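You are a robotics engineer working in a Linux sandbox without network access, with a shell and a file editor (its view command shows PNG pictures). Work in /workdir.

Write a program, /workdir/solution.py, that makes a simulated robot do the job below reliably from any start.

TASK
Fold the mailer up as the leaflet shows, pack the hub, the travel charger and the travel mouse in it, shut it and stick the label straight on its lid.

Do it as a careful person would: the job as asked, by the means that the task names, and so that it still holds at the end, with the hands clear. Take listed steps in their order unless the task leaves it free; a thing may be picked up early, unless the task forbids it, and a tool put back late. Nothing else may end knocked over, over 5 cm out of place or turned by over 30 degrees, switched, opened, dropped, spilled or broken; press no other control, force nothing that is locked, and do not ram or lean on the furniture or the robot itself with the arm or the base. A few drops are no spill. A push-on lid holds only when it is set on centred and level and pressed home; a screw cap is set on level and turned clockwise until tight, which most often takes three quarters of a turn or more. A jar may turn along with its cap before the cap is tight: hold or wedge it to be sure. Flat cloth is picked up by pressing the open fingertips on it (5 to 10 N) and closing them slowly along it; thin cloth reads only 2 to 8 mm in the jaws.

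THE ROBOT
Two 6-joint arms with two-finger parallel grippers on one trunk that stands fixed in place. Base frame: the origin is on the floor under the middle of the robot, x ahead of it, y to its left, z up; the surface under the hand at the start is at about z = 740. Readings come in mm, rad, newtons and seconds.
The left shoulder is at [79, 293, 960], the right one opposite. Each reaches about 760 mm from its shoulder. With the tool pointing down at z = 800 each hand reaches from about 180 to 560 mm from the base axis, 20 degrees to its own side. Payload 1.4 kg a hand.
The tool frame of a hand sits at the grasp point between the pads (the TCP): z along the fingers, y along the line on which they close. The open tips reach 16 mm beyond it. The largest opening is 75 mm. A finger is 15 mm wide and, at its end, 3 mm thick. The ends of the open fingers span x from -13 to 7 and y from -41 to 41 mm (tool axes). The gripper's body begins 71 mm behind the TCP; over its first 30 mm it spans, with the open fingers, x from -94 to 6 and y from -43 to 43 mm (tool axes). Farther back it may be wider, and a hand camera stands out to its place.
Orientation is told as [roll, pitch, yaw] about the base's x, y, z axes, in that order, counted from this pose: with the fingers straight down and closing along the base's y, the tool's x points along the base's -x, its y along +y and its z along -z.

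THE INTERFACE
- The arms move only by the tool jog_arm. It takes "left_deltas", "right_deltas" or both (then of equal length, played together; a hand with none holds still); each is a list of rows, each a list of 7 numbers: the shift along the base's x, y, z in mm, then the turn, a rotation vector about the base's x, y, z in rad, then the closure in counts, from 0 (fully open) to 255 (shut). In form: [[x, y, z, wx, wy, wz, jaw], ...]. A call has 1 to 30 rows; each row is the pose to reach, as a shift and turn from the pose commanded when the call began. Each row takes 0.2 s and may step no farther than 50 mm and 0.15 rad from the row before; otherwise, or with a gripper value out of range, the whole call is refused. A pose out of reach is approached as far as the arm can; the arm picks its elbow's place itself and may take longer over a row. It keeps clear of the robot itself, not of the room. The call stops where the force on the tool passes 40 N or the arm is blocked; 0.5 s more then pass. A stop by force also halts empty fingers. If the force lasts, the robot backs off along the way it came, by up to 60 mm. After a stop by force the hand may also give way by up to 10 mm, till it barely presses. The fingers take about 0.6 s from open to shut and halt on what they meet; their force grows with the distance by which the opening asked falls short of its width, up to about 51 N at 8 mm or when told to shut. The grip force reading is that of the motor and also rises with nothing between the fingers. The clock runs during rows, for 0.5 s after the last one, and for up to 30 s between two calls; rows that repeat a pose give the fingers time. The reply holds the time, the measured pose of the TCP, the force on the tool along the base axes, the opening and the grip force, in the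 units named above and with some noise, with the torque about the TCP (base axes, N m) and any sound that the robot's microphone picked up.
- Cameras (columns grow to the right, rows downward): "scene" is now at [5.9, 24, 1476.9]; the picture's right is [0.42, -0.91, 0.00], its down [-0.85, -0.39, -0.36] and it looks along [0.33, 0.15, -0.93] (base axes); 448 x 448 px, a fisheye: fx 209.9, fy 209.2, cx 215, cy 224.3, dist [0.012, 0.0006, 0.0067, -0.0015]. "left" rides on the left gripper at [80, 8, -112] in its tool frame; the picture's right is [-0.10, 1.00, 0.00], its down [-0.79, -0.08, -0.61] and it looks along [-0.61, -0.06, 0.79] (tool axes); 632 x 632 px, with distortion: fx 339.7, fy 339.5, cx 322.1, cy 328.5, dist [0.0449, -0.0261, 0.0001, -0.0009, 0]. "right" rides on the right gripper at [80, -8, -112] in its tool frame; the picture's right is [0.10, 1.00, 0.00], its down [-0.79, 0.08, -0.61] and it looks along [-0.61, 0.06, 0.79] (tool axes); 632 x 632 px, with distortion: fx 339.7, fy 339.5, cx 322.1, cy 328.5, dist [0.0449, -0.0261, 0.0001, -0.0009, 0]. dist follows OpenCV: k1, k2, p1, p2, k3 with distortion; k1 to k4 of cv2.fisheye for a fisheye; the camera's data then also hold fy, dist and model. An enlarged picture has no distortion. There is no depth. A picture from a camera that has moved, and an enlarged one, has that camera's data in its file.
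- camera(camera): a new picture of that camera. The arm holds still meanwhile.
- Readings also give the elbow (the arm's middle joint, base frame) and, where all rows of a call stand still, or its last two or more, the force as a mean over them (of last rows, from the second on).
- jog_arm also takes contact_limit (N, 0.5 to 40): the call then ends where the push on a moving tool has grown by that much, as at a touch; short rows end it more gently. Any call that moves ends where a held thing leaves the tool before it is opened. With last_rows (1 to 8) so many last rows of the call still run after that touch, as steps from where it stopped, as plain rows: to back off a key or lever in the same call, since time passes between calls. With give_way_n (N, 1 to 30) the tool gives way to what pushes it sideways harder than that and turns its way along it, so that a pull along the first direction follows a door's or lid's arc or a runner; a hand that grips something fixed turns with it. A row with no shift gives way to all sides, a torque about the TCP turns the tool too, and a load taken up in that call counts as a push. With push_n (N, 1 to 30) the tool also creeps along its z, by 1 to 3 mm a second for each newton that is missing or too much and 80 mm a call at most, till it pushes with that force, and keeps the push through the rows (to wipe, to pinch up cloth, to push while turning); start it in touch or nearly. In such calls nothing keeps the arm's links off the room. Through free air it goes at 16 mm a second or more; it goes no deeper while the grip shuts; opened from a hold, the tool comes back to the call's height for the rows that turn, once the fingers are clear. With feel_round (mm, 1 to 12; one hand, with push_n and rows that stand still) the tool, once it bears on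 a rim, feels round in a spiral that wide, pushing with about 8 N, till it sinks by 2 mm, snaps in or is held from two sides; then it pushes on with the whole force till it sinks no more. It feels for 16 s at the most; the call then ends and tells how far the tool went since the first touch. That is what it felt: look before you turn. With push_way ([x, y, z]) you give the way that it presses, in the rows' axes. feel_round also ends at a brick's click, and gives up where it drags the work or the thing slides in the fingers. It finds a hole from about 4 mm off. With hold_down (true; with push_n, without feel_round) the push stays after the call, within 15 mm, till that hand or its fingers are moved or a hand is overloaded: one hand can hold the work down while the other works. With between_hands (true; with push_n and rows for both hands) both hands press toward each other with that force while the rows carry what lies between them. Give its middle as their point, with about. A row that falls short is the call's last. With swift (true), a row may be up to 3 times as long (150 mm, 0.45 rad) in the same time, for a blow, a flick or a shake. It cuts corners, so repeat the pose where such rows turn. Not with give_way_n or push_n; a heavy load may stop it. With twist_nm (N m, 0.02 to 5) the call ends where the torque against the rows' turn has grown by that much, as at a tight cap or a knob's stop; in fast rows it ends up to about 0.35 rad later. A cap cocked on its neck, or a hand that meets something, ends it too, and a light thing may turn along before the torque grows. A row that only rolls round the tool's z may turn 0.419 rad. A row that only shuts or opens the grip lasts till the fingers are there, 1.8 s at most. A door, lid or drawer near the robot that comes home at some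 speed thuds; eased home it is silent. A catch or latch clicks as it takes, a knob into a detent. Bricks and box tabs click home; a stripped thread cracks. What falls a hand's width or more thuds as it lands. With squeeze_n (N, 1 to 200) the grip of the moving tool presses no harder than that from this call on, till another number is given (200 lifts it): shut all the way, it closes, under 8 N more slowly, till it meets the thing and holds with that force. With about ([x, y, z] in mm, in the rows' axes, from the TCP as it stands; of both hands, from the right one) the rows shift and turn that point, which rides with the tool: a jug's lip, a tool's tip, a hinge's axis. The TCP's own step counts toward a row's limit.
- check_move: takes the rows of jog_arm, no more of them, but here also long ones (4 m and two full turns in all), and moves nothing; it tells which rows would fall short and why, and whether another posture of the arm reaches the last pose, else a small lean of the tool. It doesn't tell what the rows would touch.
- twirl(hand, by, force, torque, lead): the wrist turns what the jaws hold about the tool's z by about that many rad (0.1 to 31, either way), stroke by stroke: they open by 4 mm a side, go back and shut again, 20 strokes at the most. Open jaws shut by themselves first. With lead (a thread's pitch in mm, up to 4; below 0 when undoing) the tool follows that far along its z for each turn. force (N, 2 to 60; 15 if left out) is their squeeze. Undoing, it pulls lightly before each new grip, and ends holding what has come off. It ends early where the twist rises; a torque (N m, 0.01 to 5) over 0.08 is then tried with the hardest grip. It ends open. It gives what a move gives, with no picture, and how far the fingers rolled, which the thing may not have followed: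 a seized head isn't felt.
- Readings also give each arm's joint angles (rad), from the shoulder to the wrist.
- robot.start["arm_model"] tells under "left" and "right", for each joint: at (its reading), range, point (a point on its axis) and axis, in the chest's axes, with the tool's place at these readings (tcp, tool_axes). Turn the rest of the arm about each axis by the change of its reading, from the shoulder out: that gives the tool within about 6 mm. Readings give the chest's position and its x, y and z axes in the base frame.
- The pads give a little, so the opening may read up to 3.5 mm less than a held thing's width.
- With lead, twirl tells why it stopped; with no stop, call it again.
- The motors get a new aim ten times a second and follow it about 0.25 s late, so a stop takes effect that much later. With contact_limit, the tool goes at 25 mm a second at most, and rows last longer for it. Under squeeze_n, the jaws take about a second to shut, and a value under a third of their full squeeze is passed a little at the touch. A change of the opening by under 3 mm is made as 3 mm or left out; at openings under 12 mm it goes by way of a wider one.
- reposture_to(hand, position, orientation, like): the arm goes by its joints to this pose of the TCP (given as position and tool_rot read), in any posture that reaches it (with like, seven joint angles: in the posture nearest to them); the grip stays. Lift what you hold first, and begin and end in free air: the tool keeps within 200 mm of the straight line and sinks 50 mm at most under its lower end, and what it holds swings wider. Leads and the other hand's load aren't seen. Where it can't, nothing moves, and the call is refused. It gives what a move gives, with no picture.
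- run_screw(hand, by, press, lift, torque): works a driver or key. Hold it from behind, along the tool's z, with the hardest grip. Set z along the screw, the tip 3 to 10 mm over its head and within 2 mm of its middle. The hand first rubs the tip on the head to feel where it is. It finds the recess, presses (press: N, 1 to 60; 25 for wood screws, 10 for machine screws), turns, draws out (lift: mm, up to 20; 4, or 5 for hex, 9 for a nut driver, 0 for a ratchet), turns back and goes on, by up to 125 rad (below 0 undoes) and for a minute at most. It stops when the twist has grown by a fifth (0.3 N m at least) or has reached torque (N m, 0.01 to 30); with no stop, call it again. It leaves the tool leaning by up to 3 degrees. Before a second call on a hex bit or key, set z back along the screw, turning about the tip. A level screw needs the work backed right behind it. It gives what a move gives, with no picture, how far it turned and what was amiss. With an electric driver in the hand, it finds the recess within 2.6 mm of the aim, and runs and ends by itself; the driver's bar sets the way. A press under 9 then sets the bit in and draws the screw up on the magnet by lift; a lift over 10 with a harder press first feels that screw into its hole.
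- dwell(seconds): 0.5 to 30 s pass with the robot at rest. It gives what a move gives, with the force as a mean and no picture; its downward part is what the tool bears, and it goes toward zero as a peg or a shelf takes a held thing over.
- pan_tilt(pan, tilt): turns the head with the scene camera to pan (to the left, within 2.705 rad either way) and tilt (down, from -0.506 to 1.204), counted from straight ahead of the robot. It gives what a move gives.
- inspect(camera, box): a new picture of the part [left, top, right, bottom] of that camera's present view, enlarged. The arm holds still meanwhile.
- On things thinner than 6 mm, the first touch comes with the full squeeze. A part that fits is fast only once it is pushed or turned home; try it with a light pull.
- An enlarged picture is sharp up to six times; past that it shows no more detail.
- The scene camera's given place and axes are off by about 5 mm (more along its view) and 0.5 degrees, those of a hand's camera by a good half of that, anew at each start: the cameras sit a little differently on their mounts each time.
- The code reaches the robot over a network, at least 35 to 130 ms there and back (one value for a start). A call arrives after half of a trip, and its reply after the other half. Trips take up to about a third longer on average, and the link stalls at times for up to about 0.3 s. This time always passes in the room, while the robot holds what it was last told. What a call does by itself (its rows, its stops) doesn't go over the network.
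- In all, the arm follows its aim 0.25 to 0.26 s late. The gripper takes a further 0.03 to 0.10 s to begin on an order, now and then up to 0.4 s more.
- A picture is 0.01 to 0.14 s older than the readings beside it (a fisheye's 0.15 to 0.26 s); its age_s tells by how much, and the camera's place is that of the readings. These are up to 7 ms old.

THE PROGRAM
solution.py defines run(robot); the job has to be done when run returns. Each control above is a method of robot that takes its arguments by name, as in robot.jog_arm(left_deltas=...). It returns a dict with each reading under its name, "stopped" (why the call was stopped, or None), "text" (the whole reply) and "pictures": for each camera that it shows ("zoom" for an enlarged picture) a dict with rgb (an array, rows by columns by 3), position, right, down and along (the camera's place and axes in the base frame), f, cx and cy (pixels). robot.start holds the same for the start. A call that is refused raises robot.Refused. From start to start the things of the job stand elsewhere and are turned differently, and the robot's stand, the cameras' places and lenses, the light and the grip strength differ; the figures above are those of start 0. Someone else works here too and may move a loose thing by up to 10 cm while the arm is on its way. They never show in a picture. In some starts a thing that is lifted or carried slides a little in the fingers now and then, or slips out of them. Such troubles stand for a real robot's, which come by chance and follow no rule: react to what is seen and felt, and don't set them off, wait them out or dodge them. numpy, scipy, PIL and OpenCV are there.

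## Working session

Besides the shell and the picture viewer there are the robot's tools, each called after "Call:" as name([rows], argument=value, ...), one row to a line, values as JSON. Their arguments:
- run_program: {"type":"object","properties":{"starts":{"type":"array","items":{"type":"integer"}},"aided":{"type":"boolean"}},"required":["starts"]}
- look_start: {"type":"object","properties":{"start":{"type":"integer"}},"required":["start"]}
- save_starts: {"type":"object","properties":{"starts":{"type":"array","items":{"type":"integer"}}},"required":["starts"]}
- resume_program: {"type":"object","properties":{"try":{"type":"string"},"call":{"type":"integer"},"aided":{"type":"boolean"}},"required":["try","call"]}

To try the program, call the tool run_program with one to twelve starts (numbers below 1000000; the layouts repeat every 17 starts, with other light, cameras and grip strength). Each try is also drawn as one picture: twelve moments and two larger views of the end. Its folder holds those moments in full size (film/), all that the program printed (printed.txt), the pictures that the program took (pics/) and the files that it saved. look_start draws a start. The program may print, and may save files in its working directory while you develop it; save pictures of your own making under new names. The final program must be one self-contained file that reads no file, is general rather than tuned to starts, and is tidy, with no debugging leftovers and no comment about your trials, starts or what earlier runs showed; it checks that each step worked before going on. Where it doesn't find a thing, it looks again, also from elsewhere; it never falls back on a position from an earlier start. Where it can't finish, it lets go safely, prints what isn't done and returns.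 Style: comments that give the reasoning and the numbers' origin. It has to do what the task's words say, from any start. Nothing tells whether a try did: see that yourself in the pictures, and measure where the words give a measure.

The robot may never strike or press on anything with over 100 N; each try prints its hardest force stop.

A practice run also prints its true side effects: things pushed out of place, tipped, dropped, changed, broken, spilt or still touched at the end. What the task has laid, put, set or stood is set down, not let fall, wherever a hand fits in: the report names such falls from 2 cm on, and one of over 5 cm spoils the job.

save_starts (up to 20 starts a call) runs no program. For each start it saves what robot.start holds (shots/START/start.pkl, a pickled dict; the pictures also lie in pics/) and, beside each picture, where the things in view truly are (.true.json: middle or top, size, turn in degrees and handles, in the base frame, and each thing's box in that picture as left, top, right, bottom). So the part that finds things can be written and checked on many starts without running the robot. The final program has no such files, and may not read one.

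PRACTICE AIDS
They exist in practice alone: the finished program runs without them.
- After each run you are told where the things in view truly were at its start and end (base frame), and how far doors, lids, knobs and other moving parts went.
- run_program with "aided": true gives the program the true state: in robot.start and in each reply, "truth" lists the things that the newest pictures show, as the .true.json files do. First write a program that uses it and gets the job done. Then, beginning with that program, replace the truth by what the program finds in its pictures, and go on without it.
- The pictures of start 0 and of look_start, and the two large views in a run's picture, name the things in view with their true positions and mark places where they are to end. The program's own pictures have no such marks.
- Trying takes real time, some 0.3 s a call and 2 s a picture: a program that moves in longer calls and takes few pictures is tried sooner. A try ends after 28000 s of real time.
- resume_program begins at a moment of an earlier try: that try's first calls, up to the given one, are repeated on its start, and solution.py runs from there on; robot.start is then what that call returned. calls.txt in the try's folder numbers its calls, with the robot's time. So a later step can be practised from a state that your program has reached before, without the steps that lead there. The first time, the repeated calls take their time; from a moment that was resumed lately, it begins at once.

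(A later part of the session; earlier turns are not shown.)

```bash
cd /workdir && cat src/a_base.py src/b_card.py src/c_arm.py
```

```text
"""Fold a roll-end mailer, pack three things in it, shut it and label it.

Lengths are mm. Angles are degrees, except joint angles and rotation vectors (rad).
"""
import re

import cv2
import numpy as np
from numpy.lib.stride_tricks import sliding_window_view
from scipy.ndimage import map_coordinates
from scipy.optimize import least_squares
from scipy.spatial.transform import Rotation

TABLE_Z = 740.0
LEFT, RIGHT = 1, -1                 # a side is the sign of y on that side
SIDES = (LEFT, RIGHT)
UP = np.array([0.0, 0.0, 1.0])


class Stuck(Exception):
    """A step did not work, nor did trying it again."""


# ---------------------------------------------------------------- geometry

def turn(vector):
    return cv2.Rodrigues(np.asarray(vector, float))[0]


def turn_vector(matrix):
    return Rotation.from_matrix(matrix).as_rotvec()


def about(axis, degrees):
    return turn(np.radians(degrees) * np.asarray(axis, float))


def pose(place, axes=np.eye(3)):
    out = np.eye(4)
    out[:3, :3], out[:3, 3] = axes, place
    return out


def invert(frame):
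    return pose(-frame[:3, :3].T @ frame[:3, 3], frame[:3, :3].T)


def carry(frame, points):
    return np.asarray(points, float) @ frame[:3, :3].T + frame[:3, 3]


def nudge(six):
    return pose(six[:3], turn(six[3:6]))


def blend(a, b, share):
    swing = turn_vector(b[:3, :3] @ a[:3, :3].T)
    return pose(a[:3, 3] + share * (b[:3, 3] - a[:3, 3]), turn(share * swing) @ a[:3, :3])


def apart(a, b):
    """Distance (mm) and angle (rad) between two poses."""
    cosine = (np.sum(a[:3, :3] * b[:3, :3]) - 1) / 2
    return np.linalg.norm(a[:3, 3] - b[:3, 3]), np.arccos(np.clip(cosine, -1, 1))


def on_table(x, y, heading):
    return pose([x, y, TABLE_Z], about(UP, heading))


def unit(vector):
    vector = np.asarray(vector, float)
    return vector / (np.linalg.norm(vector, axis=-1, keepdims=True) + 1e-12)


def cos(degrees):
    return np.cos(np.radians(degrees))


def sin(degrees):
    return np.sin(np.radians(degrees))


def bearing(vector):
    return np.degrees(np.arctan2(vector[1], vector[0]))


def wrap(degrees, period=360):
    return (degrees + period / 2) % period - period / 2


# ---------------------------------------------------------------- pictures

class Picture:
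    """A camera's picture with its lens, and the pose that the camera is believed to have had."""

    def __init__(self, data, frame=None):
        self.data, self.rgb = data, data["rgb"]
        axes = Rotation.from_matrix(np.c_[data["right"], data["down"], data["along"]])
        self.told = pose(data["position"], axes.as_matrix())
        self.frame = self.told if frame is None else frame

    def pixels(self, points, frame=None):
        data = self.data
        x, y, z = np.moveaxis(carry(invert(self.frame if frame is None else frame), points), -1, 0)
        k = data.get("dist")
        if data.get("model") == "fisheye":
            r = np.hypot(x, y) + 1e-9
            t = np.arctan2(r, z)
            scale = (t + k[0] * t ** 3 + k[1] * t ** 5 + k[2] * t ** 7 + k[3] * t ** 9) / r
            a, b = x * scale, y * scale
        else:
            a, b = x / np.maximum(z, 1e-3), y / np.maximum(z, 1e-3)
            if k is not None:
                r2 = np.minimum(a * a + b * b, 2.2)     # the polynomial holds only up to the corners
                scale = 1 + k[0] * r2 + k[1] * r2 ** 2 + k[4] * r2 ** 3
                a, b = (a * scale + 2 * k[2] * a * b + k[3] * (r2 + 2 * a * a),
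                        b * scale + k[2] * (r2 + 2 * b * b) + 2 * k[3] * a * b)
        # cx and cy count from a pixel's corner, array indices from its middle.
        return np.stack([data["cx"] - 0.5 + data["f"] * a,
                         data["cy"] - 0.5 + data.get("fy", data["f"]) * b], -1)

    def logs(self, blur=0.8):
        """Logarithms of red, green and blue: their differences don't depend on light or shade."""
        return np.log(cv2.GaussianBlur(self.rgb.astype(np.float32), (0, 0), blur) + 2)

    def sample(self, image, points):
        """The values of an image of this picture's size at a grid of points in the room."""
        at = self.pixels(points).astype(np.float32)
        return cv2.remap(image, at[..., 0], at[..., 1], cv2.INTER_LINEAR, borderValue=(np.nan,) * 3)


# ---------------------------------------------------------------- the mailer
# Its frame lies on the table under the middle of its floor: x toward the lid, y to the left, z up.
# The measures are those of the blank, taken from pictures of it straightened to the table's plane.

CARD = 2.8                          # thickness; the creases turn about its middle
FLOOR_X, FLOOR_Y = 56.5, 103.2      # from the middle to the creases of the walls
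WALL = 57.0                         # from a wall's crease to its top
LID, TUCK = 110.0, 50.4
EAR_Y, WING_Y = 100.0, 92.0         # creases of the ears and of the lid's wings
RIM, INNER = 7.0, 55.0              # top strip and inner leaf of a double side wall

# The left half of the blank's outline, from the tuck flap round to the thumb notch.
OUTLINE = np.array([
    (273.9, 0), (273.9, 67), (271, 77), (263.5, 84.4), (253.5, 87.3), (224, 87.3), (223, 92), (217, 92),
    (200, 140), (163, 140), (145.8, 130.3), (130.1, 118.4), (119.8, 105.3), (115.5, 92), (113.5, 92),
    (113, 100), (111.6, 101), (109.8, 127), (95.8, 152.3), (63, 152.3), (58.2, 149), (58.1, 160),
    (54.2, 160), (51.1, 222.2), (-51.1, 222.2), (-54.2, 160), (-58.1, 160), (-58.2, 149), (-63, 152.3),
    (-95.8, 152.3), (-109.8, 127), (-111.6, 101), (-113.4, 100), (-113.4, 11), (-105.5, 8), (-102, 0)])
OUTLINE = np.r_[OUTLINE, OUTLINE[-2:0:-1] * [1, -1]]


def rectangle(x0, x1, y0, y1):
    return [(x0, y0), (x1, y0), (x1, y1), (x0, y1)]


def list_panels():
    """{panel: (the panel it hangs on, a point of its crease, the way it lies from there, its corners)}."""
    top, lid, rim = FLOOR_X + WALL, FLOOR_X + WALL + LID, FLOOR_Y + WALL
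    tuck = [(273.9, 67), (271, 77), (263.5, 84.4), (253.5, 87.3), (lid, 87.3)]
    panels = {
        "floor": (None, (0, 0), (1, 0), rectangle(-FLOOR_X, FLOOR_X, -FLOOR_Y, FLOOR_Y)),
        "front": ("floor", (-FLOOR_X, 0), (-1, 0), rectangle(-top, -FLOOR_X, -EAR_Y, EAR_Y)),
        "back": ("floor", (FLOOR_X, 0), (1, 0), rectangle(FLOOR_X, top, -EAR_Y, EAR_Y)),
        "lid": ("back", (top, 0), (1, 0), rectangle(top, lid, -WING_Y, WING_Y)),
        "tuck": ("lid", (lid, 0), (1, 0), [(x, -y) for x, y in tuck[::-1]] + tuck)}
    ear = np.array([(58.2, EAR_Y), (111.6, EAR_Y), (109.8, 127), (95.8, 152.3), (63, 152.3), (58.2, 149)])
    wing = [(115.5, WING_Y), (217, WING_Y), (200, 140), (163, 140), (145.8, 130.3), (130.1, 118.4), (119.8, 105.3)]
    for side in SIDES:
        for name, parent, y, corners in [
                ("front ear", "front", EAR_Y, ear[::-1] * [-1, 1]),
                ("back ear", "back", EAR_Y, ear),
                ("wing", "lid", WING_Y, wing),
                ("outer", "floor", FLOOR_Y, rectangle(-58.1, 58.1, FLOOR_Y, rim)),
                ("rim", ("outer", side), rim, rectangle(-54.2, 54.2, rim, rim + RIM)),
                ("inner", ("rim", side), rim + RIM, [(-54, rim + RIM), (54, rim + RIM), (51.1, 222.2), (-51.1, 222.2)])]:
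            panels[name, side] = (parent, (0, side * y), (0, side), np.array(corners)[::side] * [1, side])
    return {name: (parent, np.r_[point, CARD / 2], np.r_[way, 0], np.array(corners, float))
            for name, (parent, point, way, corners) in panels.items()}


PANELS = list_panels()


def panel_frames(box, folds):
    """For each panel the pose that takes its points in the flat blank to where the folds put them."""
    frames = {None: box}
    for name, (parent, point, way, _) in PANELS.items():
        bend = about([way[1], -way[0], 0], folds.get(name, 0.0))
        frames[name] = frames[parent] @ pose(point - bend @ point, bend)
    del frames[None]
    return frames


def edge_points(corners, spacing, shortest=10.0):
    """Points along the edges of an anticlockwise polygon, and the outward normal at each."""
    points, normals = [], []
    for a, b in zip(corners, np.roll(corners, -1, 0)):
        length, way = np.linalg.norm(b - a), unit(b - a)
        if length >= shortest:
            for t in np.linspace(2.5, length - 2.5, max(2, int(length / spacing))):
                points.append([*(a + way * t), 0])
                normals.append([way[1], -way[0], 0])
    return np.array(points), np.array(normals)


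# ---------------------------------------------------------------- the arms

JOINTS = [0, 1, 3, 4, 5, 6]         # the third of the seven readings is no joint
STRAIGHT_DOWN = np.diag([-1.0, 1.0, -1.0])
TIP = pose([0, 0, 16])              # poses of a hand are those of the point between its fingers' ends
FULL_OPENING = 75.0
# Joint angles with the hand high up and outside the head camera's view of the table.
PARKED = np.array([-0.55, -0.05, 1.75, 1.40, 1.57, -0.5])
# N m for each rad that a joint lags behind its command, from pressing on the table.
STIFFNESS = np.array([300.0, 280.0, 250.0, 22.0, 15.0, 10.0])

# An arm's errors: the pose of its foot (6 numbers), the zero of each joint (6), the seat of its
# camera (6) and the sag of each joint (6, rad per N m). USUAL and SPREAD are what is expected.
FOOT, ZERO, SEAT, SAG = (slice(i, i + 6) for i in range(0, 24, 6))
USUAL = np.r_[np.zeros(18), 0, 0.001, 0.0003, 0.007, 0.007, 0]
SPREAD = np.r_[15, 15, 10, 0.02, 0.02, 1e-6, 0.02, 0.02, 0.02, 0.06, 0.06, 0.06,
               3, 3, 4, 0.006, 0.006, 0.006, 1e-6, 0.0005, 0.0007, 0.002, 0.002, 1e-6]
PLAY = np.array([1.5, 0.5, 0.25, 0.3, 0.55, 0.4]) / 1000    # half the backlash of each gear
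LINK_KG = np.array([1.47, 0.98, 0.47, 0.4, 0.6])            # rough; the sag is fitted against them


def hand(yaw=0.0, lean=0.0, toward=0.0):
    """Axes of a hand whose camera looks along yaw, leant so that its fingers point toward a bearing."""
    return about([sin(toward), -cos(toward), 0], lean) @ about(UP, yaw) @ STRAIGHT_DOWN


class Arm:
    def __init__(self, start, side):
        self.side, self.name = side, "left" if side == LEFT else "right"
        model = start["arm_model"][self.name]
        chest = pose(start["chest position"], np.transpose(start["chest axes"]))
        self.zero = np.array(model["at"])[JOINTS]
        self.low, self.high = np.array(model["range"])[JOINTS].T + [[0.02], [-0.02]]
        self.points = carry(chest, np.array(model["point"])[JOINTS])
        self.axes = unit(np.array(model["axis"])[JOINTS] @ chest[:3, :3].T)
        self.tool = chest @ pose(model["tcp"], Rotation.from_matrix(np.transpose(model["tool_axes"])).as_matrix())
        self.errors = USUAL.copy()
        self.sightings = []
        self.finger_ends = []
        self.opening = FULL_OPENING
        self.read(start)
        self.mount = invert(self.reading) @ Picture(start["pictures"][self.name]).told
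        self.goal = self.joints.copy()      # where the joints are meant to be ...
        self.push = np.zeros(3)             # ... the force meant for the fingertips there ...
        self.command = self.reading         # ... and the pose of the TCP that was asked for that
        self.trim = np.zeros(3)             # added to each command, for what the tool rests off it
        self.slack = np.zeros(6)            # how far each link trails its motor within the backlash

    def read(self, reply):
        turned = Rotation.from_euler("xyz", reply[self.name + "_tool_rot"]).as_matrix()
        self.reading = pose(reply[self.name + "_position"], turned @ STRAIGHT_DOWN)
        self.gap = reply[self.name + "_opening"]
        self.force = np.array(reply.get(self.name + "_mean force", reply[self.name + "_ft_force"]))
        # The pose is read more finely than the joints are, so the joints are worked out from it.
        coarse = np.array(reply[self.name + "_joint angles"])[JOINTS]
        self.joints = self.solve(self.reading, coarse, lambda q: self.chain(q)[0], limited=False)[0]

    def chain(self, joints):
        """The TCP's pose as it would be read, and a point on and the direction of each joint's axis."""
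        axes, place = np.eye(3), np.zeros(3)
        points, ways = np.empty((6, 3)), np.empty((6, 3))
        for i in range(6):
            points[i], ways[i] = axes @ self.points[i] + place, axes @ self.axes[i]
            axes = axes @ turn(self.axes[i] * (joints[i] - self.zero[i]))
            place = points[i] - axes @ self.points[i]
        return pose(place, axes) @ self.tool, points, ways

    def weight(self, joints):
        """The torque of the arm's own weight on each joint."""
        tool, points, ways = self.chain(joints)
        middles = np.r_[(points[1:4] + points[2:5]) / 2, points[5:], [carry(tool, [-44, 0, -90])]]
        mass = np.cumsum(LINK_KG[::-1])[::-1, None]
        lever = np.cumsum((middles * LINK_KG[:, None])[::-1], 0)[::-1] - mass * points[1:]
        return np.r_[0, 0.00981 * (lever[:, 0] * ways[1:, 1] - lever[:, 1] * ways[1:, 0])]

    def tip_at(self, joints, errors=None):
        """Where the fingertips truly are when the joints read so."""
        errors = self.errors if errors is None else errors
        foot = pose(self.points[0]) @ nudge(errors[FOOT]) @ pose(-self.points[0])
        return foot @ self.chain(joints + errors[ZERO] + errors[SAG] * self.weight(joints))[0] @ TIP

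    def camera_seat(self, errors=None):
        return invert(TIP) @ self.mount @ nudge((self.errors if errors is None else errors)[SEAT])

    @property
    def tip(self):
        return self.tip_at(self.joints - self.slack)

    @property
    def aim(self):
        return self.tip_at(self.goal)

    def solve(self, target, joints, forward=None, limited=True):
        """Joint angles near the given ones for a pose, and by how much (mm) they miss it."""
        forward = forward or self.tip_at
        for _ in range(40):
            now = forward(joints)
            # A turn is weighed by the 200 mm from the wrist to the fingers.
            miss = np.r_[target[:3, 3] - now[:3, 3], 200 * turn_vector(target[:3, :3] @ now[:3, :3].T)]
            if miss @ miss < 0.002:
                break
            tool, points, ways = self.chain(joints)
            slopes = np.c_[np.cross(ways, tool[:3, 3] - points), 200 * ways]
            step = np.linalg.solve(slopes @ slopes.T + 25 * np.eye(6), slopes @ miss)
            joints = joints + step * min(1, 0.4 / (abs(step).max() + 1e-9))
            if limited:
                joints = np.clip(joints, self.low, self.high)
        return joints, np.linalg.norm(miss)

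    def posture(self, target):
        """Joint angles for a pose with the elbow up and the wrist unflipped, or None if out of reach."""
        way = target[:2, 3] - self.points[0, :2]
        seed = np.array([-self.side * np.arctan2(way[1], way[0]), 0.6, 1.6, 0.8, 1.57, 0.0])
        joints, miss = self.solve(target, seed)
        return joints if miss < 1 else None

    def asked(self, joints, push):
        """The pose to command so that the soft joints press with that force where they are stopped."""
        tool, points, ways = self.chain(joints)
        torques = np.cross(ways, (tool @ TIP)[:3, 3] - points) @ push / 1000
        return pose(self.trim) @ self.chain(np.clip(joints + torques / STIFFNESS, self.low, self.high))[0]

    def row(self, to, opening):
        """The row of jog_arm for a pose of the TCP and an opening."""
        swing = turn_vector(to[:3, :3] @ self.command[:3, :3].T)
        return np.r_[(to - self.command)[:3, 3], swing, np.clip(255 * (1 - opening / FULL_OPENING), 0, 255)].tolist()

    # A plan is a list of steps (joints, push, opening), one for each 0.2 s.

    def along(self, poses, speed=100.0, push=(0, 0, 0), opening=None):
        """Plan straight lines through the poses at a speed (mm/s); push and opening may be one for each."""
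        pushes = np.broadcast_to(np.asarray(push, float), (len(poses), 3))
        openings = np.broadcast_to(self.opening if opening is None else opening, len(poses))
        plan, joints, last = [], self.goal, (self.aim, self.push, self.opening)
        for now in zip(poses, pushes, openings):
            far, wide = apart(last[0], now[0])
            # A push grows by 3 N a step at most, so that it doesn't come as a blow.
            count = int(np.ceil(max(max(far, 200 * wide) / (0.2 * speed), np.linalg.norm(now[1] - last[1]) / 3, 1)))
            for share in np.arange(1, count + 1) / count:
                joints, miss = self.solve(blend(last[0], now[0], share), joints)
                if miss > 6:
                    raise Stuck(f"the {self.name} hand can't reach {np.round(now[0][:3, 3])}")
                plan.append((joints, last[1] + share * (now[1] - last[1]), last[2] + share * (now[2] - last[2])))
            last = now
        return plan

    def swing(self, joints, opening=None):
        """Plan a move through free air by the joints."""
        count = int(np.ceil(abs(joints - self.goal).max() / 0.12)) + 1
        opening = self.opening if opening is None else opening
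        return [(self.goal + (joints - self.goal) * i / count, np.zeros(3), opening) for i in range(1, count + 1)]


def shorten(steps):
    """Divide steps {arm: (pose, opening)} so that none is longer than a row may be: 50 mm and 0.15 rad."""
    out, last = [], {arm: arm.command for arm in steps[0]}
    for step in steps:
        parts = int(max(max(np.divide(apart(last[arm], step[arm][0]), (48, 0.145))) for arm in step)) + 1
        out += [{arm: (blend(last[arm], to, (k + 1) / parts), opening) for arm, (to, opening) in step.items()}
                for k in range(parts)]
        last = {arm: step[arm][0] for arm in step}
    return out


class Rig:
    """The robot, with the errors of its arms and cameras taken out."""

    def __init__(self, robot):
        self.robot = robot
        self.arms = {side: Arm(robot.start, side) for side in SIDES}
        self.reply = robot.start
        self.head = None                # the head camera's whole picture; the head then stays put

    def note(self, reply):
        self.reply = reply
        for arm in self.arms.values():
            arm.read(reply)
        return reply

    def anchor(self, arm):
        """Command the pose that the arm is in: rows count from the command, so it has to be known."""
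        turned = Rotation.from_matrix(arm.reading[:3, :3] @ STRAIGHT_DOWN).as_euler("xyz")
        arm.command = arm.reading
        try:
            self.note(self.robot.reposture_to(hand=arm.name, position=arm.command[:3, 3].tolist(),
                                              orientation=turned.tolist(),
                                              like=self.reply[arm.name + "_joint angles"]))
        except self.robot.Refused:
            pass                        # the reading is within a millimetre or two of the command

    def play(self, plans, **options):
        """Run the plans {arm: plan} together. Returns what was heard meanwhile."""
        plans = {arm: plans.get(arm, [(arm.goal, arm.push, arm.opening)]) for arm in self.arms.values()}
        steps = [{} for _ in range(max(len(plan) for plan in plans.values()))]
        for arm, plan in plans.items():
            for i, step in enumerate(steps):
                joints, arm.push, arm.opening = plan[min(i, len(plan) - 1)]
                arm.slack, arm.goal = np.clip(arm.slack + joints - arm.goal, -PLAY, PLAY), joints
                step[arm] = arm.asked(joints, arm.push), arm.opening
        heard, hitches = "", 0
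        while steps:
            steps = shorten(steps)
            reply = self.note(self.robot.jog_arm(
                **{arm.name + "_deltas": [arm.row(*step[arm]) for step in steps[:30]] for arm in plans}, **options))
            heard, stopped = heard + reply["text"], reply["stopped"] or ""
            if not stopped and "out of reach" not in reply["text"]:
                for arm in plans:
                    arm.command = steps[:30][-1][arm][0]
                steps = steps[30:]
                continue
            for arm in plans:
                self.anchor(arm)
            # Card that gives way between the jaws is taken for a dropped thing; the move then goes on.
            hitches += 1
            if "left the tool" not in stopped or hitches > 8:
                for arm in plans:
                    arm.goal, arm.push = arm.joints.copy(), np.zeros(3)
                raise Stuck(f"a move ended early: {stopped or 'out of reach'}")
            row = re.search(r"row (\d+)", stopped)
            steps = steps[int(row[1]) - 1 if row else len(steps[:30]) - 1:]
        return heard

    def move(self, arm, poses, speed=100.0, push=(0, 0, 0), opening=None, **options):
        return self.play({arm: arm.along(poses, speed, push, opening)}, **options)

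    def settle(self, *arms):
        """In free air, take out what the hands have come to rest off their aims."""
        for _ in range(2):
            off = {arm: arm.aim[:3, 3] - arm.tip[:3, 3] for arm in arms}
            arms = [arm for arm in arms if np.linalg.norm(off[arm]) > 1.2]
            for arm in arms:
                arm.trim = np.clip(arm.trim + 0.8 * off[arm], -12, 12)
            if arms:
                self.play({arm: arm.along([arm.aim]) * 2 for arm in arms})

    def rest(self, seconds=0.5):
        self.note(self.robot.dwell(seconds=seconds))

    def aim_head(self, pan=0.0, tilt=1.1):
        self.note(self.robot.pan_tilt(pan=pan, tilt=tilt))
        self.rest()
        self.head = Picture(self.robot.camera(camera="scene")["pictures"]["scene"])

    def look(self, points):
        """An enlarged picture from the head that takes in the points."""
        at = self.head.pixels(points)
        size = self.head.rgb.shape[0]
        half = min(max(np.ptp(at, axis=0).max() / 2 + 2, 20), size / 2)
        middle = np.clip((at.min(0) + at.max(0)) / 2, half, size - half)
        box = [int(v) for v in np.r_[middle - half, middle + half].round()]
        return Picture(self.robot.inspect(camera="scene", box=box)["pictures"]["zoom"], self.head.frame)

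    def look_from(self, arm):
        data = self.robot.camera(camera=arm.name)["pictures"][arm.name]
        return Picture(data, arm.tip @ arm.camera_seat())
```

```bash
cd /workdir && cat src/d_blank.py src/e_job.py
```

```text
# ---------------------------------------------------------------- the flat blank as a gauge
# The blank's outline is large, flat and known, so a picture of it tells where the camera was.

CELL = 4.0                          # the table is mapped in cells of this size, over the arms' reach
MAP_X, MAP_Y = np.arange(120, 800, CELL), np.arange(-680, 600, CELL)
# Logarithms of red/blue and red/green of the brown card, over those of the grey table.
CARD_TINT = np.array([0.52, 0.20])
# The corner of each open fingertip that is topmost in the hand camera's picture.
FINGER_ENDS = np.array([[5.5, -39.7, -0.3], [5.5, 39.7, -0.3]])


def grid(xs, ys, z):
    x, y = np.meshgrid(xs, ys, indexing="ij")
    return np.stack([x, y, np.full(x.shape, z)], -1)


def tints(logs):
    return np.stack([logs[..., 0] - logs[..., 2], logs[..., 0] - logs[..., 1]], -1)


def spot_blank(picture):
    """(x, y, heading) of the blank to a cell and a few degrees, and how much of it was seen."""
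    tint = tints(picture.sample(picture.logs(), grid(MAP_X, MAP_Y, TABLE_Z)))
    middle = tint[(MAP_X > 320) & (MAP_X < 680)][:, abs(MAP_Y + 50) < 450].reshape(-1, 2)
    tint -= np.nanpercentile(middle, 35, axis=0)
    card = (np.linalg.norm((tint - CARD_TINT) / [0.28, 0.10], axis=-1) < 1).astype(np.float32)
    reach = int(310 / CELL)
    card = cv2.copyMakeBorder(card, reach, reach, reach, reach, cv2.BORDER_CONSTANT)
    best = (0.0, None)
    for heading in range(-180, 180, 3):
        corners = OUTLINE @ about(UP, heading)[:2, :2].T / CELL + reach
        shape = cv2.fillPoly(np.zeros((2 * reach + 1,) * 2, np.float32), [corners[:, ::-1].round().astype(np.int32)], 1)
        # Card just outside the outline counts against a place.
        score = cv2.matchTemplate(card, (2 * shape - cv2.dilate(shape, np.ones((9, 9)))) / shape.sum(), cv2.TM_CCORR)
        i, j = np.unravel_index(score.argmax(), score.shape)
        if score[i, j] > best[0]:
            best = (score[i, j], np.array([MAP_X[i], MAP_Y[j], heading]))
    return best[1], best[0]


def find_outline(picture, logs, camera, reach):
    """Outline points of the blank, the pixels within reach where brown turns to grey, and the normals."""
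    points, normals = edge_points(OUTLINE, 6.0)
    # Of a cut edge that faces the camera it is the lower rim that borders on the table.
    points[:, 2] = np.where(np.sum((camera[:3, 3] - points) * normals, 1) > 0, 0, CARD)
    at = picture.pixels(points, camera)
    along = picture.pixels(points + np.cross(UP, normals), camera) - at
    across = unit(np.c_[-along[:, 1], along[:, 0]])
    steps = np.arange(-reach - 4, reach + 4.1, 0.5)
    lines = np.moveaxis(at[:, None] + across[:, None] * steps[:, None], -1, 0)[::-1]
    brown = map_coordinates(logs[..., 0] - logs[..., 2], lines, order=1, cval=np.nan)
    light = map_coordinates(logs[..., 1], lines, order=1)
    kernel = -np.arange(-8, 9) * np.exp(-np.arange(-8, 9) ** 2 / 12.5)
    drop = np.nan_to_num(sliding_window_view(brown, 17, 1) @ (kernel / kernel[:8].sum()))
    drop[light[:, 16:] < light[:, :-16] - 0.35] = 0         # that is the edge of a dark finger
    rows, top = np.arange(len(at)), drop.argmax(1).clip(1, drop.shape[1] - 2)
    before, peak, after = (drop[rows, top + k] for k in (-1, 0, 1))
    fine = 0.5 * (before - after) / (before - 2 * peak + after - 1e-9)
    good = (peak > 0.15) & (abs(fine) <= 0.6) & (before > 0) & (after > 0)
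    # In the logarithms a blurred edge lies 0.3 pixels inside the card.
    found = at + across * (steps[top + 8] + fine / 2 + 0.3)[:, None]
    return points[good], found[good], across[good]


def fit_outline(picture, camera_for, spread, reaches):
    """Fit the numbers that camera_for turns into the camera's pose in the blank's frame.

    Returns them with the covariance of that pose, or None if the outline wasn't found."""
    logs, spread = picture.logs(), np.asarray(spread, float)
    numbers = np.zeros(len(spread))
    for reach in reaches:
        points, found, across = find_outline(picture, logs, camera_for(numbers), reach)
        if len(points) < 70:                                # of some 250
            return None

        def misses(camera):
            return np.sum((picture.pixels(points, camera) - found) * across, 1)
        numbers = least_squares(lambda x: np.r_[misses(camera_for(x)), x / spread * reach ** 2 / 200], numbers,
                                loss="cauchy", f_scale=reach / 5, x_scale=spread, ftol=1e-4).x
    camera = camera_for(numbers)
    if np.median(abs(misses(camera))) > 0.6:
        return None
    slopes = np.array([(misses(camera @ nudge(step)) - misses(camera)) / 1e-4 for step in 1e-4 * np.eye(6)])
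    return numbers, np.linalg.inv(slopes @ slopes.T) * 0.5 ** 2


def finger_end(picture, near):
    """The pixel at the top of the dark fingertip near the given one; None against a dark ground."""
    zoom, half = 4, 16
    left, top = int(near[0]) - half, int(near[1]) - half
    patch = picture.rgb[top:top + 2 * half + 8, left:left + 2 * half].mean(-1)
    patch = cv2.resize(patch, None, fx=zoom, fy=zoom, interpolation=cv2.INTER_CUBIC)
    dark, light = np.percentile(patch[-8 * zoom:], 10), np.percentile(patch, 60)
    if light < 1.6 * dark:
        return None
    _, blobs, stats, _ = cv2.connectedComponentsWithStats((patch < (dark + light) / 2).astype(np.uint8))
    finger = 1 + stats[1:, cv2.CC_STAT_AREA].argmax()
    row = stats[finger, cv2.CC_STAT_TOP]
    columns = np.nonzero(blobs[row:row + 3 * zoom] == finger)[1]
    return np.array([left + (columns.mean() + 0.5) / zoom, top + row / zoom]) - 0.5 if row else None


def sight_blank(arm, picture, blank):
    """Learn about an arm's errors from its camera's picture of the blank, which lies at a known pose."""
    ends = [finger_end(picture, near) for near in picture.pixels(FINGER_ENDS, arm.camera_seat())]
    if all(end is not None for end in ends):
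        arm.finger_ends.append(ends)
    guess = invert(blank) @ picture.frame
    # At first the camera may be off by 8 degrees, which is 48 pixels.
    reaches = (50, 40, 30, 20, 10, 5, 3, 3) if len(arm.sightings) < 3 else (20, 10, 5, 3, 3)
    fit = fit_outline(picture, lambda x: guess @ nudge(x), [10, 10, 10, 0.08, 0.08, 0.08], reaches)
    if fit is None:
        return False
    # The model of the arm is itself good to 0.3 mm and a thousandth of a rad.
    weights = np.linalg.cholesky(np.linalg.inv(fit[1] + np.diag([0.3] * 3 + [0.001] * 3) ** 2)).T
    arm.sightings.append((arm.joints - arm.slack, invert(blank @ guess @ nudge(fit[0])), weights))

    def misses(errors):
        seat, out = arm.camera_seat(errors), [(errors - USUAL) / SPREAD]
        for joints, into_camera, weight in arm.sightings:
            off = into_camera @ arm.tip_at(joints, errors) @ seat
            out.append(weight @ np.r_[off[:3, 3], off[2, 1], off[0, 2], off[1, 0]])
        if arm.finger_ends:
            out.append((picture.pixels(FINGER_ENDS, seat) - np.median(arm.finger_ends, 0)).ravel() / 0.3)
        return np.concatenate(out)
    arm.errors = least_squares(misses, arm.errors, loss="soft_l1", f_scale=2, x_scale=SPREAD, ftol=1e-3).x
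    return True


# ---------------------------------------------------------------- the job

# (yaw, lean, toward) of the right hand for its pictures of the blank; the left one mirrors them.
# They span the postures in which the hands then work.
GAUGE_VIEWS = [(20, 10, 40), (-45, 20, 40), (-20, 35, 90), (45, 40, 80), (95, 30, 100), (135, 15, 60),
               (80, 30, 10), (10, 35, 0)]


def mirrored(side, yaw, lean=0.0, toward=0.0):
    """Axes given for the right hand, for the hand of either side."""
    return hand(-side * yaw, lean, -side * toward)


class Bench(Rig):
    """Finding the blank and gauging the arms by it."""

    def __init__(self, robot):
        super().__init__(robot)
        self.place = None               # x, y and heading of the mailer

    @property
    def box(self):
        return on_table(*self.place)

    def park(self, *arms):
        self.play({arm: arm.swing(PARKED, FULL_OPENING) for arm in arms})

    def overview(self):
        return self.look(grid(MAP_X[[15, -1]], MAP_Y[[15, -5]], TABLE_Z).reshape(-1, 3))

    def look_at_blank(self):
        return self.look(carry(self.box, np.c_[OUTLINE * 1.1, np.zeros(len(OUTLINE))]))

    def gauge_head(self):
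        """Find the blank, and correct the head camera's height and tilt so that it lies flat on the table."""
        self.place, seen = spot_blank(self.overview())
        if seen < 0.6:
            return False
        picture = self.look_at_blank()

        def head(x):
            return pose(picture.told[:3, 3] + x[3] * UP, turn([x[4], x[5], 0]) @ picture.told[:3, :3])
        fit = fit_outline(picture, lambda x: invert(on_table(*(self.place + x[:3]))) @ head(x),
                          [20, 20, 5, 8, 0.01, 0.01], (14, 8, 4, 3, 3))
        if fit is not None:
            self.place, self.head.frame = self.place + fit[0][:3], head(fit[0])
        return fit is not None

    def find_blank(self):
        """Measure where the flat blank lies now, and return how far that is from where it was."""
        before = self.place
        for anew in (False, True, True):
            if anew:
                place, seen = spot_blank(self.overview())
                self.place = place if seen > 0.4 else before
            picture = self.look_at_blank()
            fit = fit_outline(picture, lambda x: invert(on_table(*(self.place + x))) @ picture.frame,
                              [30, 30, 10], (20, 12, 6, 3, 3))
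            if fit is not None:
                self.place = self.place + fit[0]
                return np.hypot(np.linalg.norm(self.place[:2] - before[:2]), 3 * wrap(self.place[2] - before[2]))
        raise Stuck("the blank can't be found")

    def gauge_arm(self, arm, views):
        """Show the blank to a hand's camera from several sides."""
        middle = carry(self.box, [50, 0, 0])
        for view in views:
            axes = mirrored(arm.side, *view)
            # The fingers leave the picture free around 20 degrees off the tool's axis.
            sight = axes @ [-sin(20), 0, cos(20)]
            place = middle - 320 * sight - axes @ arm.camera_seat()[:3, 3]
            place = np.clip(place, [230, -300, TABLE_Z + 130], [520, 300, TABLE_Z + 220])
            home = np.r_[arm.points[0, :2] + [250, -arm.side * 150], place[2]]
            for share in (0, 0.25, 0.5, 0.75):
                joints = arm.posture(pose(place + share * (home - place), axes))
                if joints is not None:
                    plan = arm.swing(joints, FULL_OPENING)
                    self.play({arm: plan + plan[-1:] * 3})
                    sight_blank(arm, self.look_from(arm), self.box)
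                    break
```

```bash
cd /workdir && cat src/f_fold.py src/g_shut.py
```

```text
def folded(panel, point, folds, flat="floor"):
    """Where the folds put a point of the flat blank while one panel stays on the table."""
    frames = panel_frames(np.eye(4), folds)
    return carry(invert(frames[flat]) @ frames[panel], point)


def hook(edge, way, tilt, depth, lean, opening):
    """The step that puts the outer fingertip a depth past the edge of a panel which stands at a tilt."""
    slant = min(lean, 90 - tilt)        # the pad bears on the edge, or the tip on the face
    return edge - depth * (way * sin(slant) + UP * cos(slant)), lean, opening


def across(way, tilt, force):
    """A force square to a tilted panel, folding it further."""
    return force * (UP * cos(tilt) - way * sin(tilt))


# Where a fingertip may press to drag the blank: on small panels far from its middle.
DRAG_POINTS = np.array([(x, side * y, CARD) for side in SIDES for x, y in [
    (30, 185), (-30, 185), (30, 130), (-30, 130), (-85, 122), (-85, 40), (0, 60), (85, 122), (180, 110), (245, 55),
    (170, 30)]])


class Folder(Bench):
    def spot(self, place, axes, point=(0, 0, 0)):
        """The pose of a hand that has a point of its own at a place; place and axes in the mailer's frame."""
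        return self.box @ pose(np.asarray(place, float) - axes @ point, axes)

    def hop(self, targets, height=70.0):
        """Bring hands {arm: (pose, opening)} to poses by way of a height over the table."""
        plans = {}
        for arm, (target, opening) in targets.items():
            ends = [pose([0, 0, max(0, TABLE_Z + height - end[2, 3])]) @ end for end in (arm.aim, target)]
            plans[arm] = arm.along([*ends, target], 180, opening=[arm.opening, opening, opening])
        self.play(plans)
        self.settle(*targets)

    def hold(self, arm, place, axes, force=16.0, height=70.0):
        target = self.spot([*place, CARD], axes)
        self.hop({arm: (pose(6 * UP) @ target, 0)}, height)
        self.move(arm, [target, target], 30, [(0, 0, 0), -force * UP])

    def unhold(self, *arms):
        self.play({arm: arm.along([arm.tip, pose(30 * UP) @ arm.tip], 80) for arm in arms})

    def drag(self, goal, points):
        """Drag the blank to a place under two fingertips."""
        tracks = np.array([carry(on_table(*place), points) for place in np.linspace(self.place, goal, 6)])
        ways = {}
        for arm in self.arms.values():
            axes = mirrored(arm.side, 30, 20, 50)
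            for i in np.argsort(-(arm.side * tracks[..., 1]).min(0)):
                way = [pose(point, axes) for point in tracks[:, i]]
                if tracks[:, i, 0].min() > self.edge + 12 and all(arm.posture(way[k]) is not None for k in (0, 3, 5)):
                    ways[arm] = way
                    break
        self.hop({arm: (pose(6 * UP) @ way[0], 0) for arm, way in ways.items()})
        self.play({arm: arm.along(way[:1] * 2, 30, [(0, 0, 0), -7 * UP]) for arm, way in ways.items()})
        self.play({arm: arm.along(way[1:], 80, 4 * unit(np.diff(way, axis=0)[:, :3, 3]) - 7 * UP) for arm, way in ways.items()})
        state(self, "dragged", *ways)
        self.unhold(*ways)

    def slide(self, goal, points=DRAG_POINTS):
        for _ in range(8):
            step = np.r_[goal[:2] - self.place[:2], wrap(goal[2] - self.place[2])]
            if np.linalg.norm(step * [1, 1, 3]) < 14:
                return
            self.drag(self.place + step / np.ceil(abs(step[2]) / 50 + 1e-6), points)
            self.survey()

    def deflection(self, arm, way):
        """How far a hand is pressed off its aim, along a direction of the mailer."""
        return (arm.tip - arm.aim)[:3, 3] @ self.box[:3, :3] @ way

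    def lead(self, arm, way, axes, steps, speed=70.0, push=(0, 0, 0), **options):
        """Lead the fingertip that is outermost along a way through steps (place, lean against the way, opening)."""
        pad = np.array([0, np.sign(axes[:, 1] @ way) / 2, 0])
        poses = [self.spot(place, about(np.cross(UP, way), lean) @ axes, opening * pad) for place, lean, opening in steps]
        return self.move(arm, poses, speed, np.asarray(push, float) @ self.box[:3, :3].T, [step[2] for step in steps], **options)

    def stroke(self, arm, steps, speed=100.0, push=(0, 0, 0)):
        """Lead the shut fingers' ends through steps (place, axes)."""
        return self.move(arm, [self.spot(*step) for step in steps], speed, np.asarray(push, float) @ self.box[:3, :3].T, 0)

    def crease_front(self):
        arm, out, y = self.arms[RIGHT], PANELS["front"][2], -40

        def at(reach, back, front, depth=0.0):
            return folded("front", [-FLOOR_X - reach, y, depth], {"back": back, "front": front}, "back")
        down = hand(0, 22, 0)[:, 2]
        self.lead(arm, out, hand(90), [(at(WALL + 12, 0, 0) + 50 * UP, 10, 70), (at(WALL + 7, 0, 0) - 10 * UP, 22, 70)], 120)
        state(self, "under", arm)
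        self.lead(arm, out, hand(90), [(at(WALL - max(0, 6 - back / 7), back, 0) + depth * down, 22, opening) for back, depth, opening in
                                 [(0, 10, 70), (6, 15, 60), (20, 15, 50), (35, 16, 40), (50, 20, 30), (66, 22, 20)]], 90)
        self.lead(arm, out, hand(90), [(at(35, 66, 0, CARD / 2), 24, 0)] * 3)
        self.lead(arm, out, hand(90), [(at(35, back, tilt - back, CARD / 2), 90 - tilt, 0) for back, tilt in
                                 [(50, 72), (33, 82), (16, 95), (0, 110)]], 70, np.outer([1, 2, 3, 4], -UP))
        state(self, "down", arm)
        self.lead(arm, out, hand(90), [(at(reach, 0, front), lean, opening) for reach, front, lean, opening in
                                 [(36, 110, -20, 10), (40, 112, -18, 24), (44, 122, -12, 24), (44, 132, -10, 24), (44, 142, -10, 24)]], 40,
                  [(3, 0, -3), (5, 0, -2.5), (5, 0, -3), (4.5, 0, -4), (4.5, 0, -8)])
        for front, push in [(144, (7, 0, -12)), (147, (9, 0, -18)), (149, (9, 0, -24))]:
            self.lead(arm, out, hand(90), [(at(44, 0, front), -10, 24)], 40, push)
            snap(self, "over");state(self, "over", arm)
            if ang(self, "front wall") > 148: break
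        self.rest(9)
        snap(self, "over")
        self.lead(arm, out, hand(90), [(at(42, 5, 110), 5, 40), (at(35, 10, 60), 18, 75), (at(12, 0, 0) + 4 * UP, 20, 75)])
        snap(self, "free")

    def raise_lid(self):
        arm, holder, out, y = self.arms[RIGHT], self.arms[LEFT], PANELS["front"][2], -40
        angles = (10, 25, 40, 55, 68)
        self.lead(arm, out, hand(90), [hook(folded("floor", [-FLOOR_X, y, 0], {"back": back}, "back"), out, back, 14, 20, 75)
                                 for back in angles], 100, [across(out, back, 1.5) for back in angles])
        self.rest(4)
        state(self, "cranked", arm)

        def wall(back, front, depth=CARD / 2):
            return folded("front", [-FLOOR_X - 35, y, depth], {"back": back, "front": front}, "back")
        self.lead(arm, out, hand(90), [hook(folded("floor", [-FLOOR_X, y, 0], {"back": 30}, "back"), out, 30, 10, 15, 75),
                                 (wall(30, 75, -25), -12, 60)], 100)
        self.lead(arm, out, hand(90), [(wall(30, 74), -14, 0)] * 3)
        state(self, "gripped", arm)
        self.move(holder, [holder.tip, pose(25 * UP) @ holder.tip, self.spot([60, 190, 90], mirrored(LEFT, 60, 25, 90))], 150)
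        self.lead(arm, out, hand(90), [(wall(15, 80), -5, 0), (wall(0, 85), 5, 0)], 70, [(0, 0, 0), -3 * UP])
        self.hold(holder, (10, 195), mirrored(LEFT, 60, 38, 90), 22, 30)
        self.lead(arm, out, hand(90), [(wall(0, 85, -15), 5, 30), (wall(0, 85, -15) + 60 * UP, 5, 30)], 120)
        snap(self, "lid up")

    def crease_back(self):
        arm, out = self.arms[RIGHT], PANELS["back"][2]

        def step(back, lid, inboard=20.0):
            below = np.interp(back + lid, [0, 60, 90, 110], [25, 17, 8, 3])
            return (folded("tuck", [242, inboard - 87.3, -below], {"back": back, "lid": lid}),
                    hand(np.interp(back, [50, 110], [-10, 60]), np.interp(back, [80, 140], [50, 30]), np.interp(back, [20, 70], [68, 90])))
        first = step(14, 0, -22)
        self.stroke(arm, [((0, -130, 150), hand(20, 30, 70)), (first[0] + [-10, -25, 80], first[1]), first, step(14, 0)], 170)
        snap(self, "hooked")
        self.stroke(arm, [step(*angles) for angles in [(30, 3), (45, 8), (60, 12), (75, 15), (90, 16)]], 150)
        snap(self, "b90")
        self.stroke(arm, [step(*angles) for angles in [(107, 17), (124, 18), (139, 18)]], 130, across(out, 140, 1.2))
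        self.rest(8)
        snap(self, "over")
        state(self, "over", arm)
        self.stroke(arm, [step(*angles) for angles in [(120, 14), (100, 9), (80, 3), (68, 0), (68, 0, -50)]], 170)
        snap(self, "free")

    def back_grip(self, side, angle):
        return self.spot(folded("back", [FLOOR_X + 41, side * 78, CARD / 2], {"back": angle}),
                         about([0, 1, 0], 90 - angle) @ mirrored(side, -90, 46, 90))

    def grip_back(self, arm):
        """Take the back wall from the hand's own end, and press the mailer on the table by it."""
        target = self.back_grip(arm.side, 81)
        near = pose(5 * self.box[:3, 0]) @ target
        beside = pose(arm.side * 100 * self.box[:3, 1] + 20 * UP) @ near
        self.move(arm, [pose(40 * UP) @ beside, beside, near], 170, opening=66)
        self.settle(arm)
        self.move(arm, [target] * 4, 80, opening=[36, 0, 0, 0])
        self.move(arm, [self.back_grip(arm.side, 87)], 80, -10 * UP)
        state(self, "back gripped", arm)

    def fold_ear(self, arm, wall):
        side, sign = arm.side, PANELS[wall][2][0]
        ear, axes = (wall + " ear", side), mirrored(side, -70, 33, 60)

        def step(angle, reach=40.0):
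            return folded(ear, [sign * (FLOOR_X + 20), side * (EAR_Y + reach), -4], {wall: 86, ear: angle}), axes
        first = step(-35, 45)[0]
        outside = first + [0, side * 35, 0]
        self.stroke(arm, [(outside + 70 * UP, axes), (outside + 5 * UP, axes), (first, axes)], 170)
        angles = np.array([0, 30, 60, 90, 115, 142])
        self.stroke(arm, [step(angle) for angle in angles], 70, 1.8 * np.c_[-sign * cos(angles), -side * sin(angles), 0 * angles])
        self.rest(6)
        state(self, "ear over", arm)
        self.stroke(arm, [step(100), step(55), (step(55)[0] + [0, side * 30, 70], axes)], 150)

    def right_front(self, arm):
        """Folding an ear leaves the front wall leaning out: push it upright again."""
        side, axes = arm.side, mirrored(arm.side, 0, 25, 60)
        steps = [((-85, side * 70, 100), axes), ((-85, side * 70, 45), axes), ((-56, side * 70, 45), axes)]
        self.stroke(arm, steps, 150, [(0, 0, 0), (0, 0, 0), (2.5, 0, 0)])
        self.rest(3)
        snap(self, "righted");state(self, "", arm)
        self.stroke(arm, steps[1::-1], 100)
        snap(self, "righted")

    def let_go(self, arm, opening=30, away=(0, 0, 55)):
        here = arm.tip
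        self.move(arm, [here, here, here, pose(self.box[:3, :3] @ away) @ here], 120, opening=[arm.opening, opening, opening, opening])
        self.move(arm, [self.spot([-45, arm.side * 210, 110], mirrored(arm.side, 0, 25, 90))], 200)

    def side_steps(self, side, angles):
        steps, out = [], PANELS["outer", side][2]
        for outer in angles:
            give = min(outer / 3, 10)
            folds = {("outer", side): outer, ("rim", side): give, ("inner", side): give}
            steps.append((hook(folded(("inner", side), [-12, side * 222.2, 0], folds), out, outer + 2 * give, 18, 30, 0)[0] + 2 * out, -44, 0))
        return steps

    def raise_side(self, arm, lifted):
        side, holder = arm.side, self.arms[-arm.side]
        out, held, axes = PANELS["outer", side][2], holder.aim, hand(0, 20)
        self.lead(arm, -out, axes, [((-12, side * 246, 100), -44, 0), ((-12, side * 246, 20), -44, 0)], 170)
        self.move(holder, [lifted], 60)
        snap(self, 'lifted')
        self.lead(arm, -out, axes, [((-12, side * 240, 5), -44, 0), ((-12, side * 212, 6), -44, 0)] + self.side_steps(side, [20]), 80)
        self.move(holder, [held, held], 60, [(0, 0, 0), -10 * UP])
        self.lead(arm, -out, axes, self.side_steps(side, [35, 50, 65, 80]), 100)
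        snap(self, "raised")

    def roll_side(self, arm):
        side, axes = arm.side, hand(0, 25)
        out = PANELS["outer", side][2]

        def face(tilt):
            folds = {("outer", side): 90, ("rim", side): tilt / 2 - 45, ("inner", side): tilt / 2 - 45}
            return folded(("inner", side), [-8, side * 207, -1], folds)
        steps = [(120, 44, 40), (140, 43, 60), (160, 40, 60), (185, 30, 56), (210, 14, 48), (228, 0, 40), (238, -12, 38)]
        self.lead(arm, -out, axes, [(face(tilt), -lean, opening) for tilt, lean, opening in steps], 80,
                  [across(out, tilt, 2.5) * [1, tilt < 180, 1] for tilt, _, _ in steps])
        snap(self, "roll", hands=[side]);state(self, "", arm)

    def latch_side(self, arm):
        side, axes = arm.side, hand(0, 25)
        out = PANELS["outer", side][2]

        def pinch(y, z, lean, tight):
            return (-8, side * y, z), lean, (104.6 - y) * cos(lean) + (58 - z) * sin(lean) - tight
        heard = self.lead(arm, -out, axes, [pinch(75, 25, 24, 0)], 70)
        heard += self.lead(arm, -out, axes, [pinch(85, 31, 22, 1)] + [pinch(95, 34, 18, 2)] * 2, 25)
        snap(self, "squeezed", hands=[side]);state(self, "", arm);fine(self, arm.name)
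        heard += self.lead(arm, -out, axes, [pinch(95, 28, 33, 2)] * 2, 40, -6 * UP)
        snap(self, "down", hands=[side]);state(self, "", arm);fine(self, arm.name)
        heard += self.lead(arm, -out, axes, [pinch(82, 29, 30, -6)] * 2 + [((-8, side * 78, 45), 0, 45), ((-8, side * 82, 58), -45, 48)], 100)
        heard += self.lead(arm, -out, axes, [((-8, side * 85, 51), -45, 48)], 30, -7 * UP)
        snap(self, "pressed", hands=[side]);state(self, "", arm);fine(self, arm.name)
        self.lead(arm, -out, axes, [((-8, side * 95, 85), -40, 48)], 120)
        return heard.count("click")

    def front_grip(self, side):
        return self.spot([-FLOOR_X, side * 60, 43], mirrored(side, 90, 52, 90))

    def grip_front(self, arm):
        """Take the front wall near the hand's own end, and press the mailer on the table by it."""
        target = self.front_grip(arm.side)
        self.hop({arm: (pose(35 * UP) @ target, 36)}, 90)
        self.move(arm, [target] * 4, 80, opening=[36, 0, 0, 0])
        self.move(arm, [target], 80, -10 * UP)
        state(self, "front gripped", arm)


def on_lid(panel, point, lid=0.0, fold=0.0):
    """Where a point of the lid, or of a flap folded on it, is when the tray stands."""
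    return folded(panel, point, {panel: fold, "back": 90, "lid": lid})


def square_to(tilt, force):
    """A force on the outer face of a panel that leans forward from upright by a tilt."""
    return -force * np.array([cos(tilt), 0, sin(tilt)])


class Shutter(Folder):
    def both(self, steps, speed=100.0):
        """Lead both hands through steps(side): a list of (pose, push, opening)."""
        plans = {}
        for side, arm in self.arms.items():
            poses, pushes, openings = zip(*steps(side))
            plans[arm] = arm.along(poses, speed, np.array(pushes, float) @ self.box[:3, :3].T, openings)
        return self.play(plans)

    def crease_tuck(self, arm, lid=5.0):
        side = arm.side

        def grip(tilt, lid, short=0.0):
            return self.spot(on_lid("tuck", [243 + short, side * 58, CARD / 2], lid, tilt - lid),
                             about([0, 1, 0], -tilt) @ mirrored(side, 90, 14, 90))
        self.move(arm, [grip(lid, lid, 55), grip(lid, lid)], 170, opening=60)
        self.move(arm, [grip(lid, lid)] * 4, 80, opening=[30, 0, 0, 0])
        snap(self, "gripped");state(self, "", arm)
        self.move(arm, [grip(*angles) for angles in [(30, 0), (55, -8), (72, -20), (82, -35)]], 130)
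        self.rest(5)
        snap(self, "tuck");state(self, "", arm)
        self.move(arm, [grip(66, -18), grip(60, -5), grip(60, -5), grip(60, -5), grip(60, -5, 45)], 170, opening=[0, 0, 30, 30, 30])
        snap(self, "free")

    def fold_wing(self, arm, lid=5.0):
        side = arm.side

        def grip(angle, reach=22.0, opening=0.0, short=0.0):
            turned, tilt = -10 if opening else 90 - angle, lid - angle / 14
            return self.spot(on_lid(("wing", side), [178, side * (WING_Y + reach), CARD / 2], tilt, angle),
                             about([0, 1, 0], -tilt) @ mirrored(side, turned, 49, turned), (0, side * opening / 2, short))
        self.move(arm, [grip(0, short=60), grip(0)], 170, opening=60)
        self.settle(arm)
        self.move(arm, [grip(0)] * 4, 80, opening=[30, 0, 0, 0])
        snap(self, "gripped");state(self, "", arm)
        self.move(arm, [grip(angle) for angle in (25, 50, 75, 100)], 170)
        snap(self, "turned");state(self, "", arm)
        angles = np.array([100, 115, 130, 145])
        self.move(arm, [grip(angle, 36, 26) for angle in angles], 50, 2.8 * np.c_[-cos(angles), -side * sin(angles), 0 * angles] @ self.box[:3, :3].T, 26)
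        self.rest(7)
        snap(self, "wing");state(self, "", arm)
        self.move(arm, [grip(110, 36, 26), grip(70, 36, 26), grip(70, 36, 26, 45)], 150)
        snap(self, "free")

    def tuck_in(self, lid=-10.0):
        arm, backer, out = self.arms[RIGHT], self.arms[LEFT], PANELS["front"][2]
        axes, behind = hand(90, 16, 90), mirrored(LEFT, 0, 58, 98)

        def astride(lid, tuck, above=0.0):
            return on_lid("tuck", [254.5, 0, 0], lid, tuck) + above * UP, max(lid - 40, 3) + above / 3, 43
        self.stroke(backer, [((85, 190, 90), behind), ((85, 20, 35), behind), ((66, -5, 25), behind)], 170)
        self.lead(arm, out, axes, [((20, -140, 220), 12, 43), astride(lid, 64, 28), astride(lid, 64, 12)], 170)
        self.settle(arm, backer)
        snap(self, "above")
        for angles, back in [([(lid + 3, 80), (5, 88), (20, 88), (35, 88), (48, 92)], 0), ([(54, 102), (57, 113), (63, 113), (72, 108)], 2.5)]:
            self.move(backer, [backer.aim], push=-back * self.box[:3, 0])
            self.lead(arm, out, axes, [astride(*pair) for pair in angles], 60, [square_to(lid + tuck, (tuck - 64) / 9) + square_to(lid, 1.8) for lid, tuck in angles])
            snap(self, "led", hands=[RIGHT]);state(self, "", arm, backer)
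        for x, z, lean, push in [(-54, 64, 20, (1.5, 0, -6)), (-60, 64, 8, (0, 0, -7)), (-64, 63, -5, (0, 0, -12))]:
            self.lead(arm, out, axes, [((x, 0, z), lean, 43)], 50, push)
            snap(self, "rolled", hands=[RIGHT]);state(self, "", arm, backer)
        self.rest(9)
        snap(self, "home");state(self, "", *self.arms.values())
        self.unhold(*self.arms.values())
        snap(self, "free")
```

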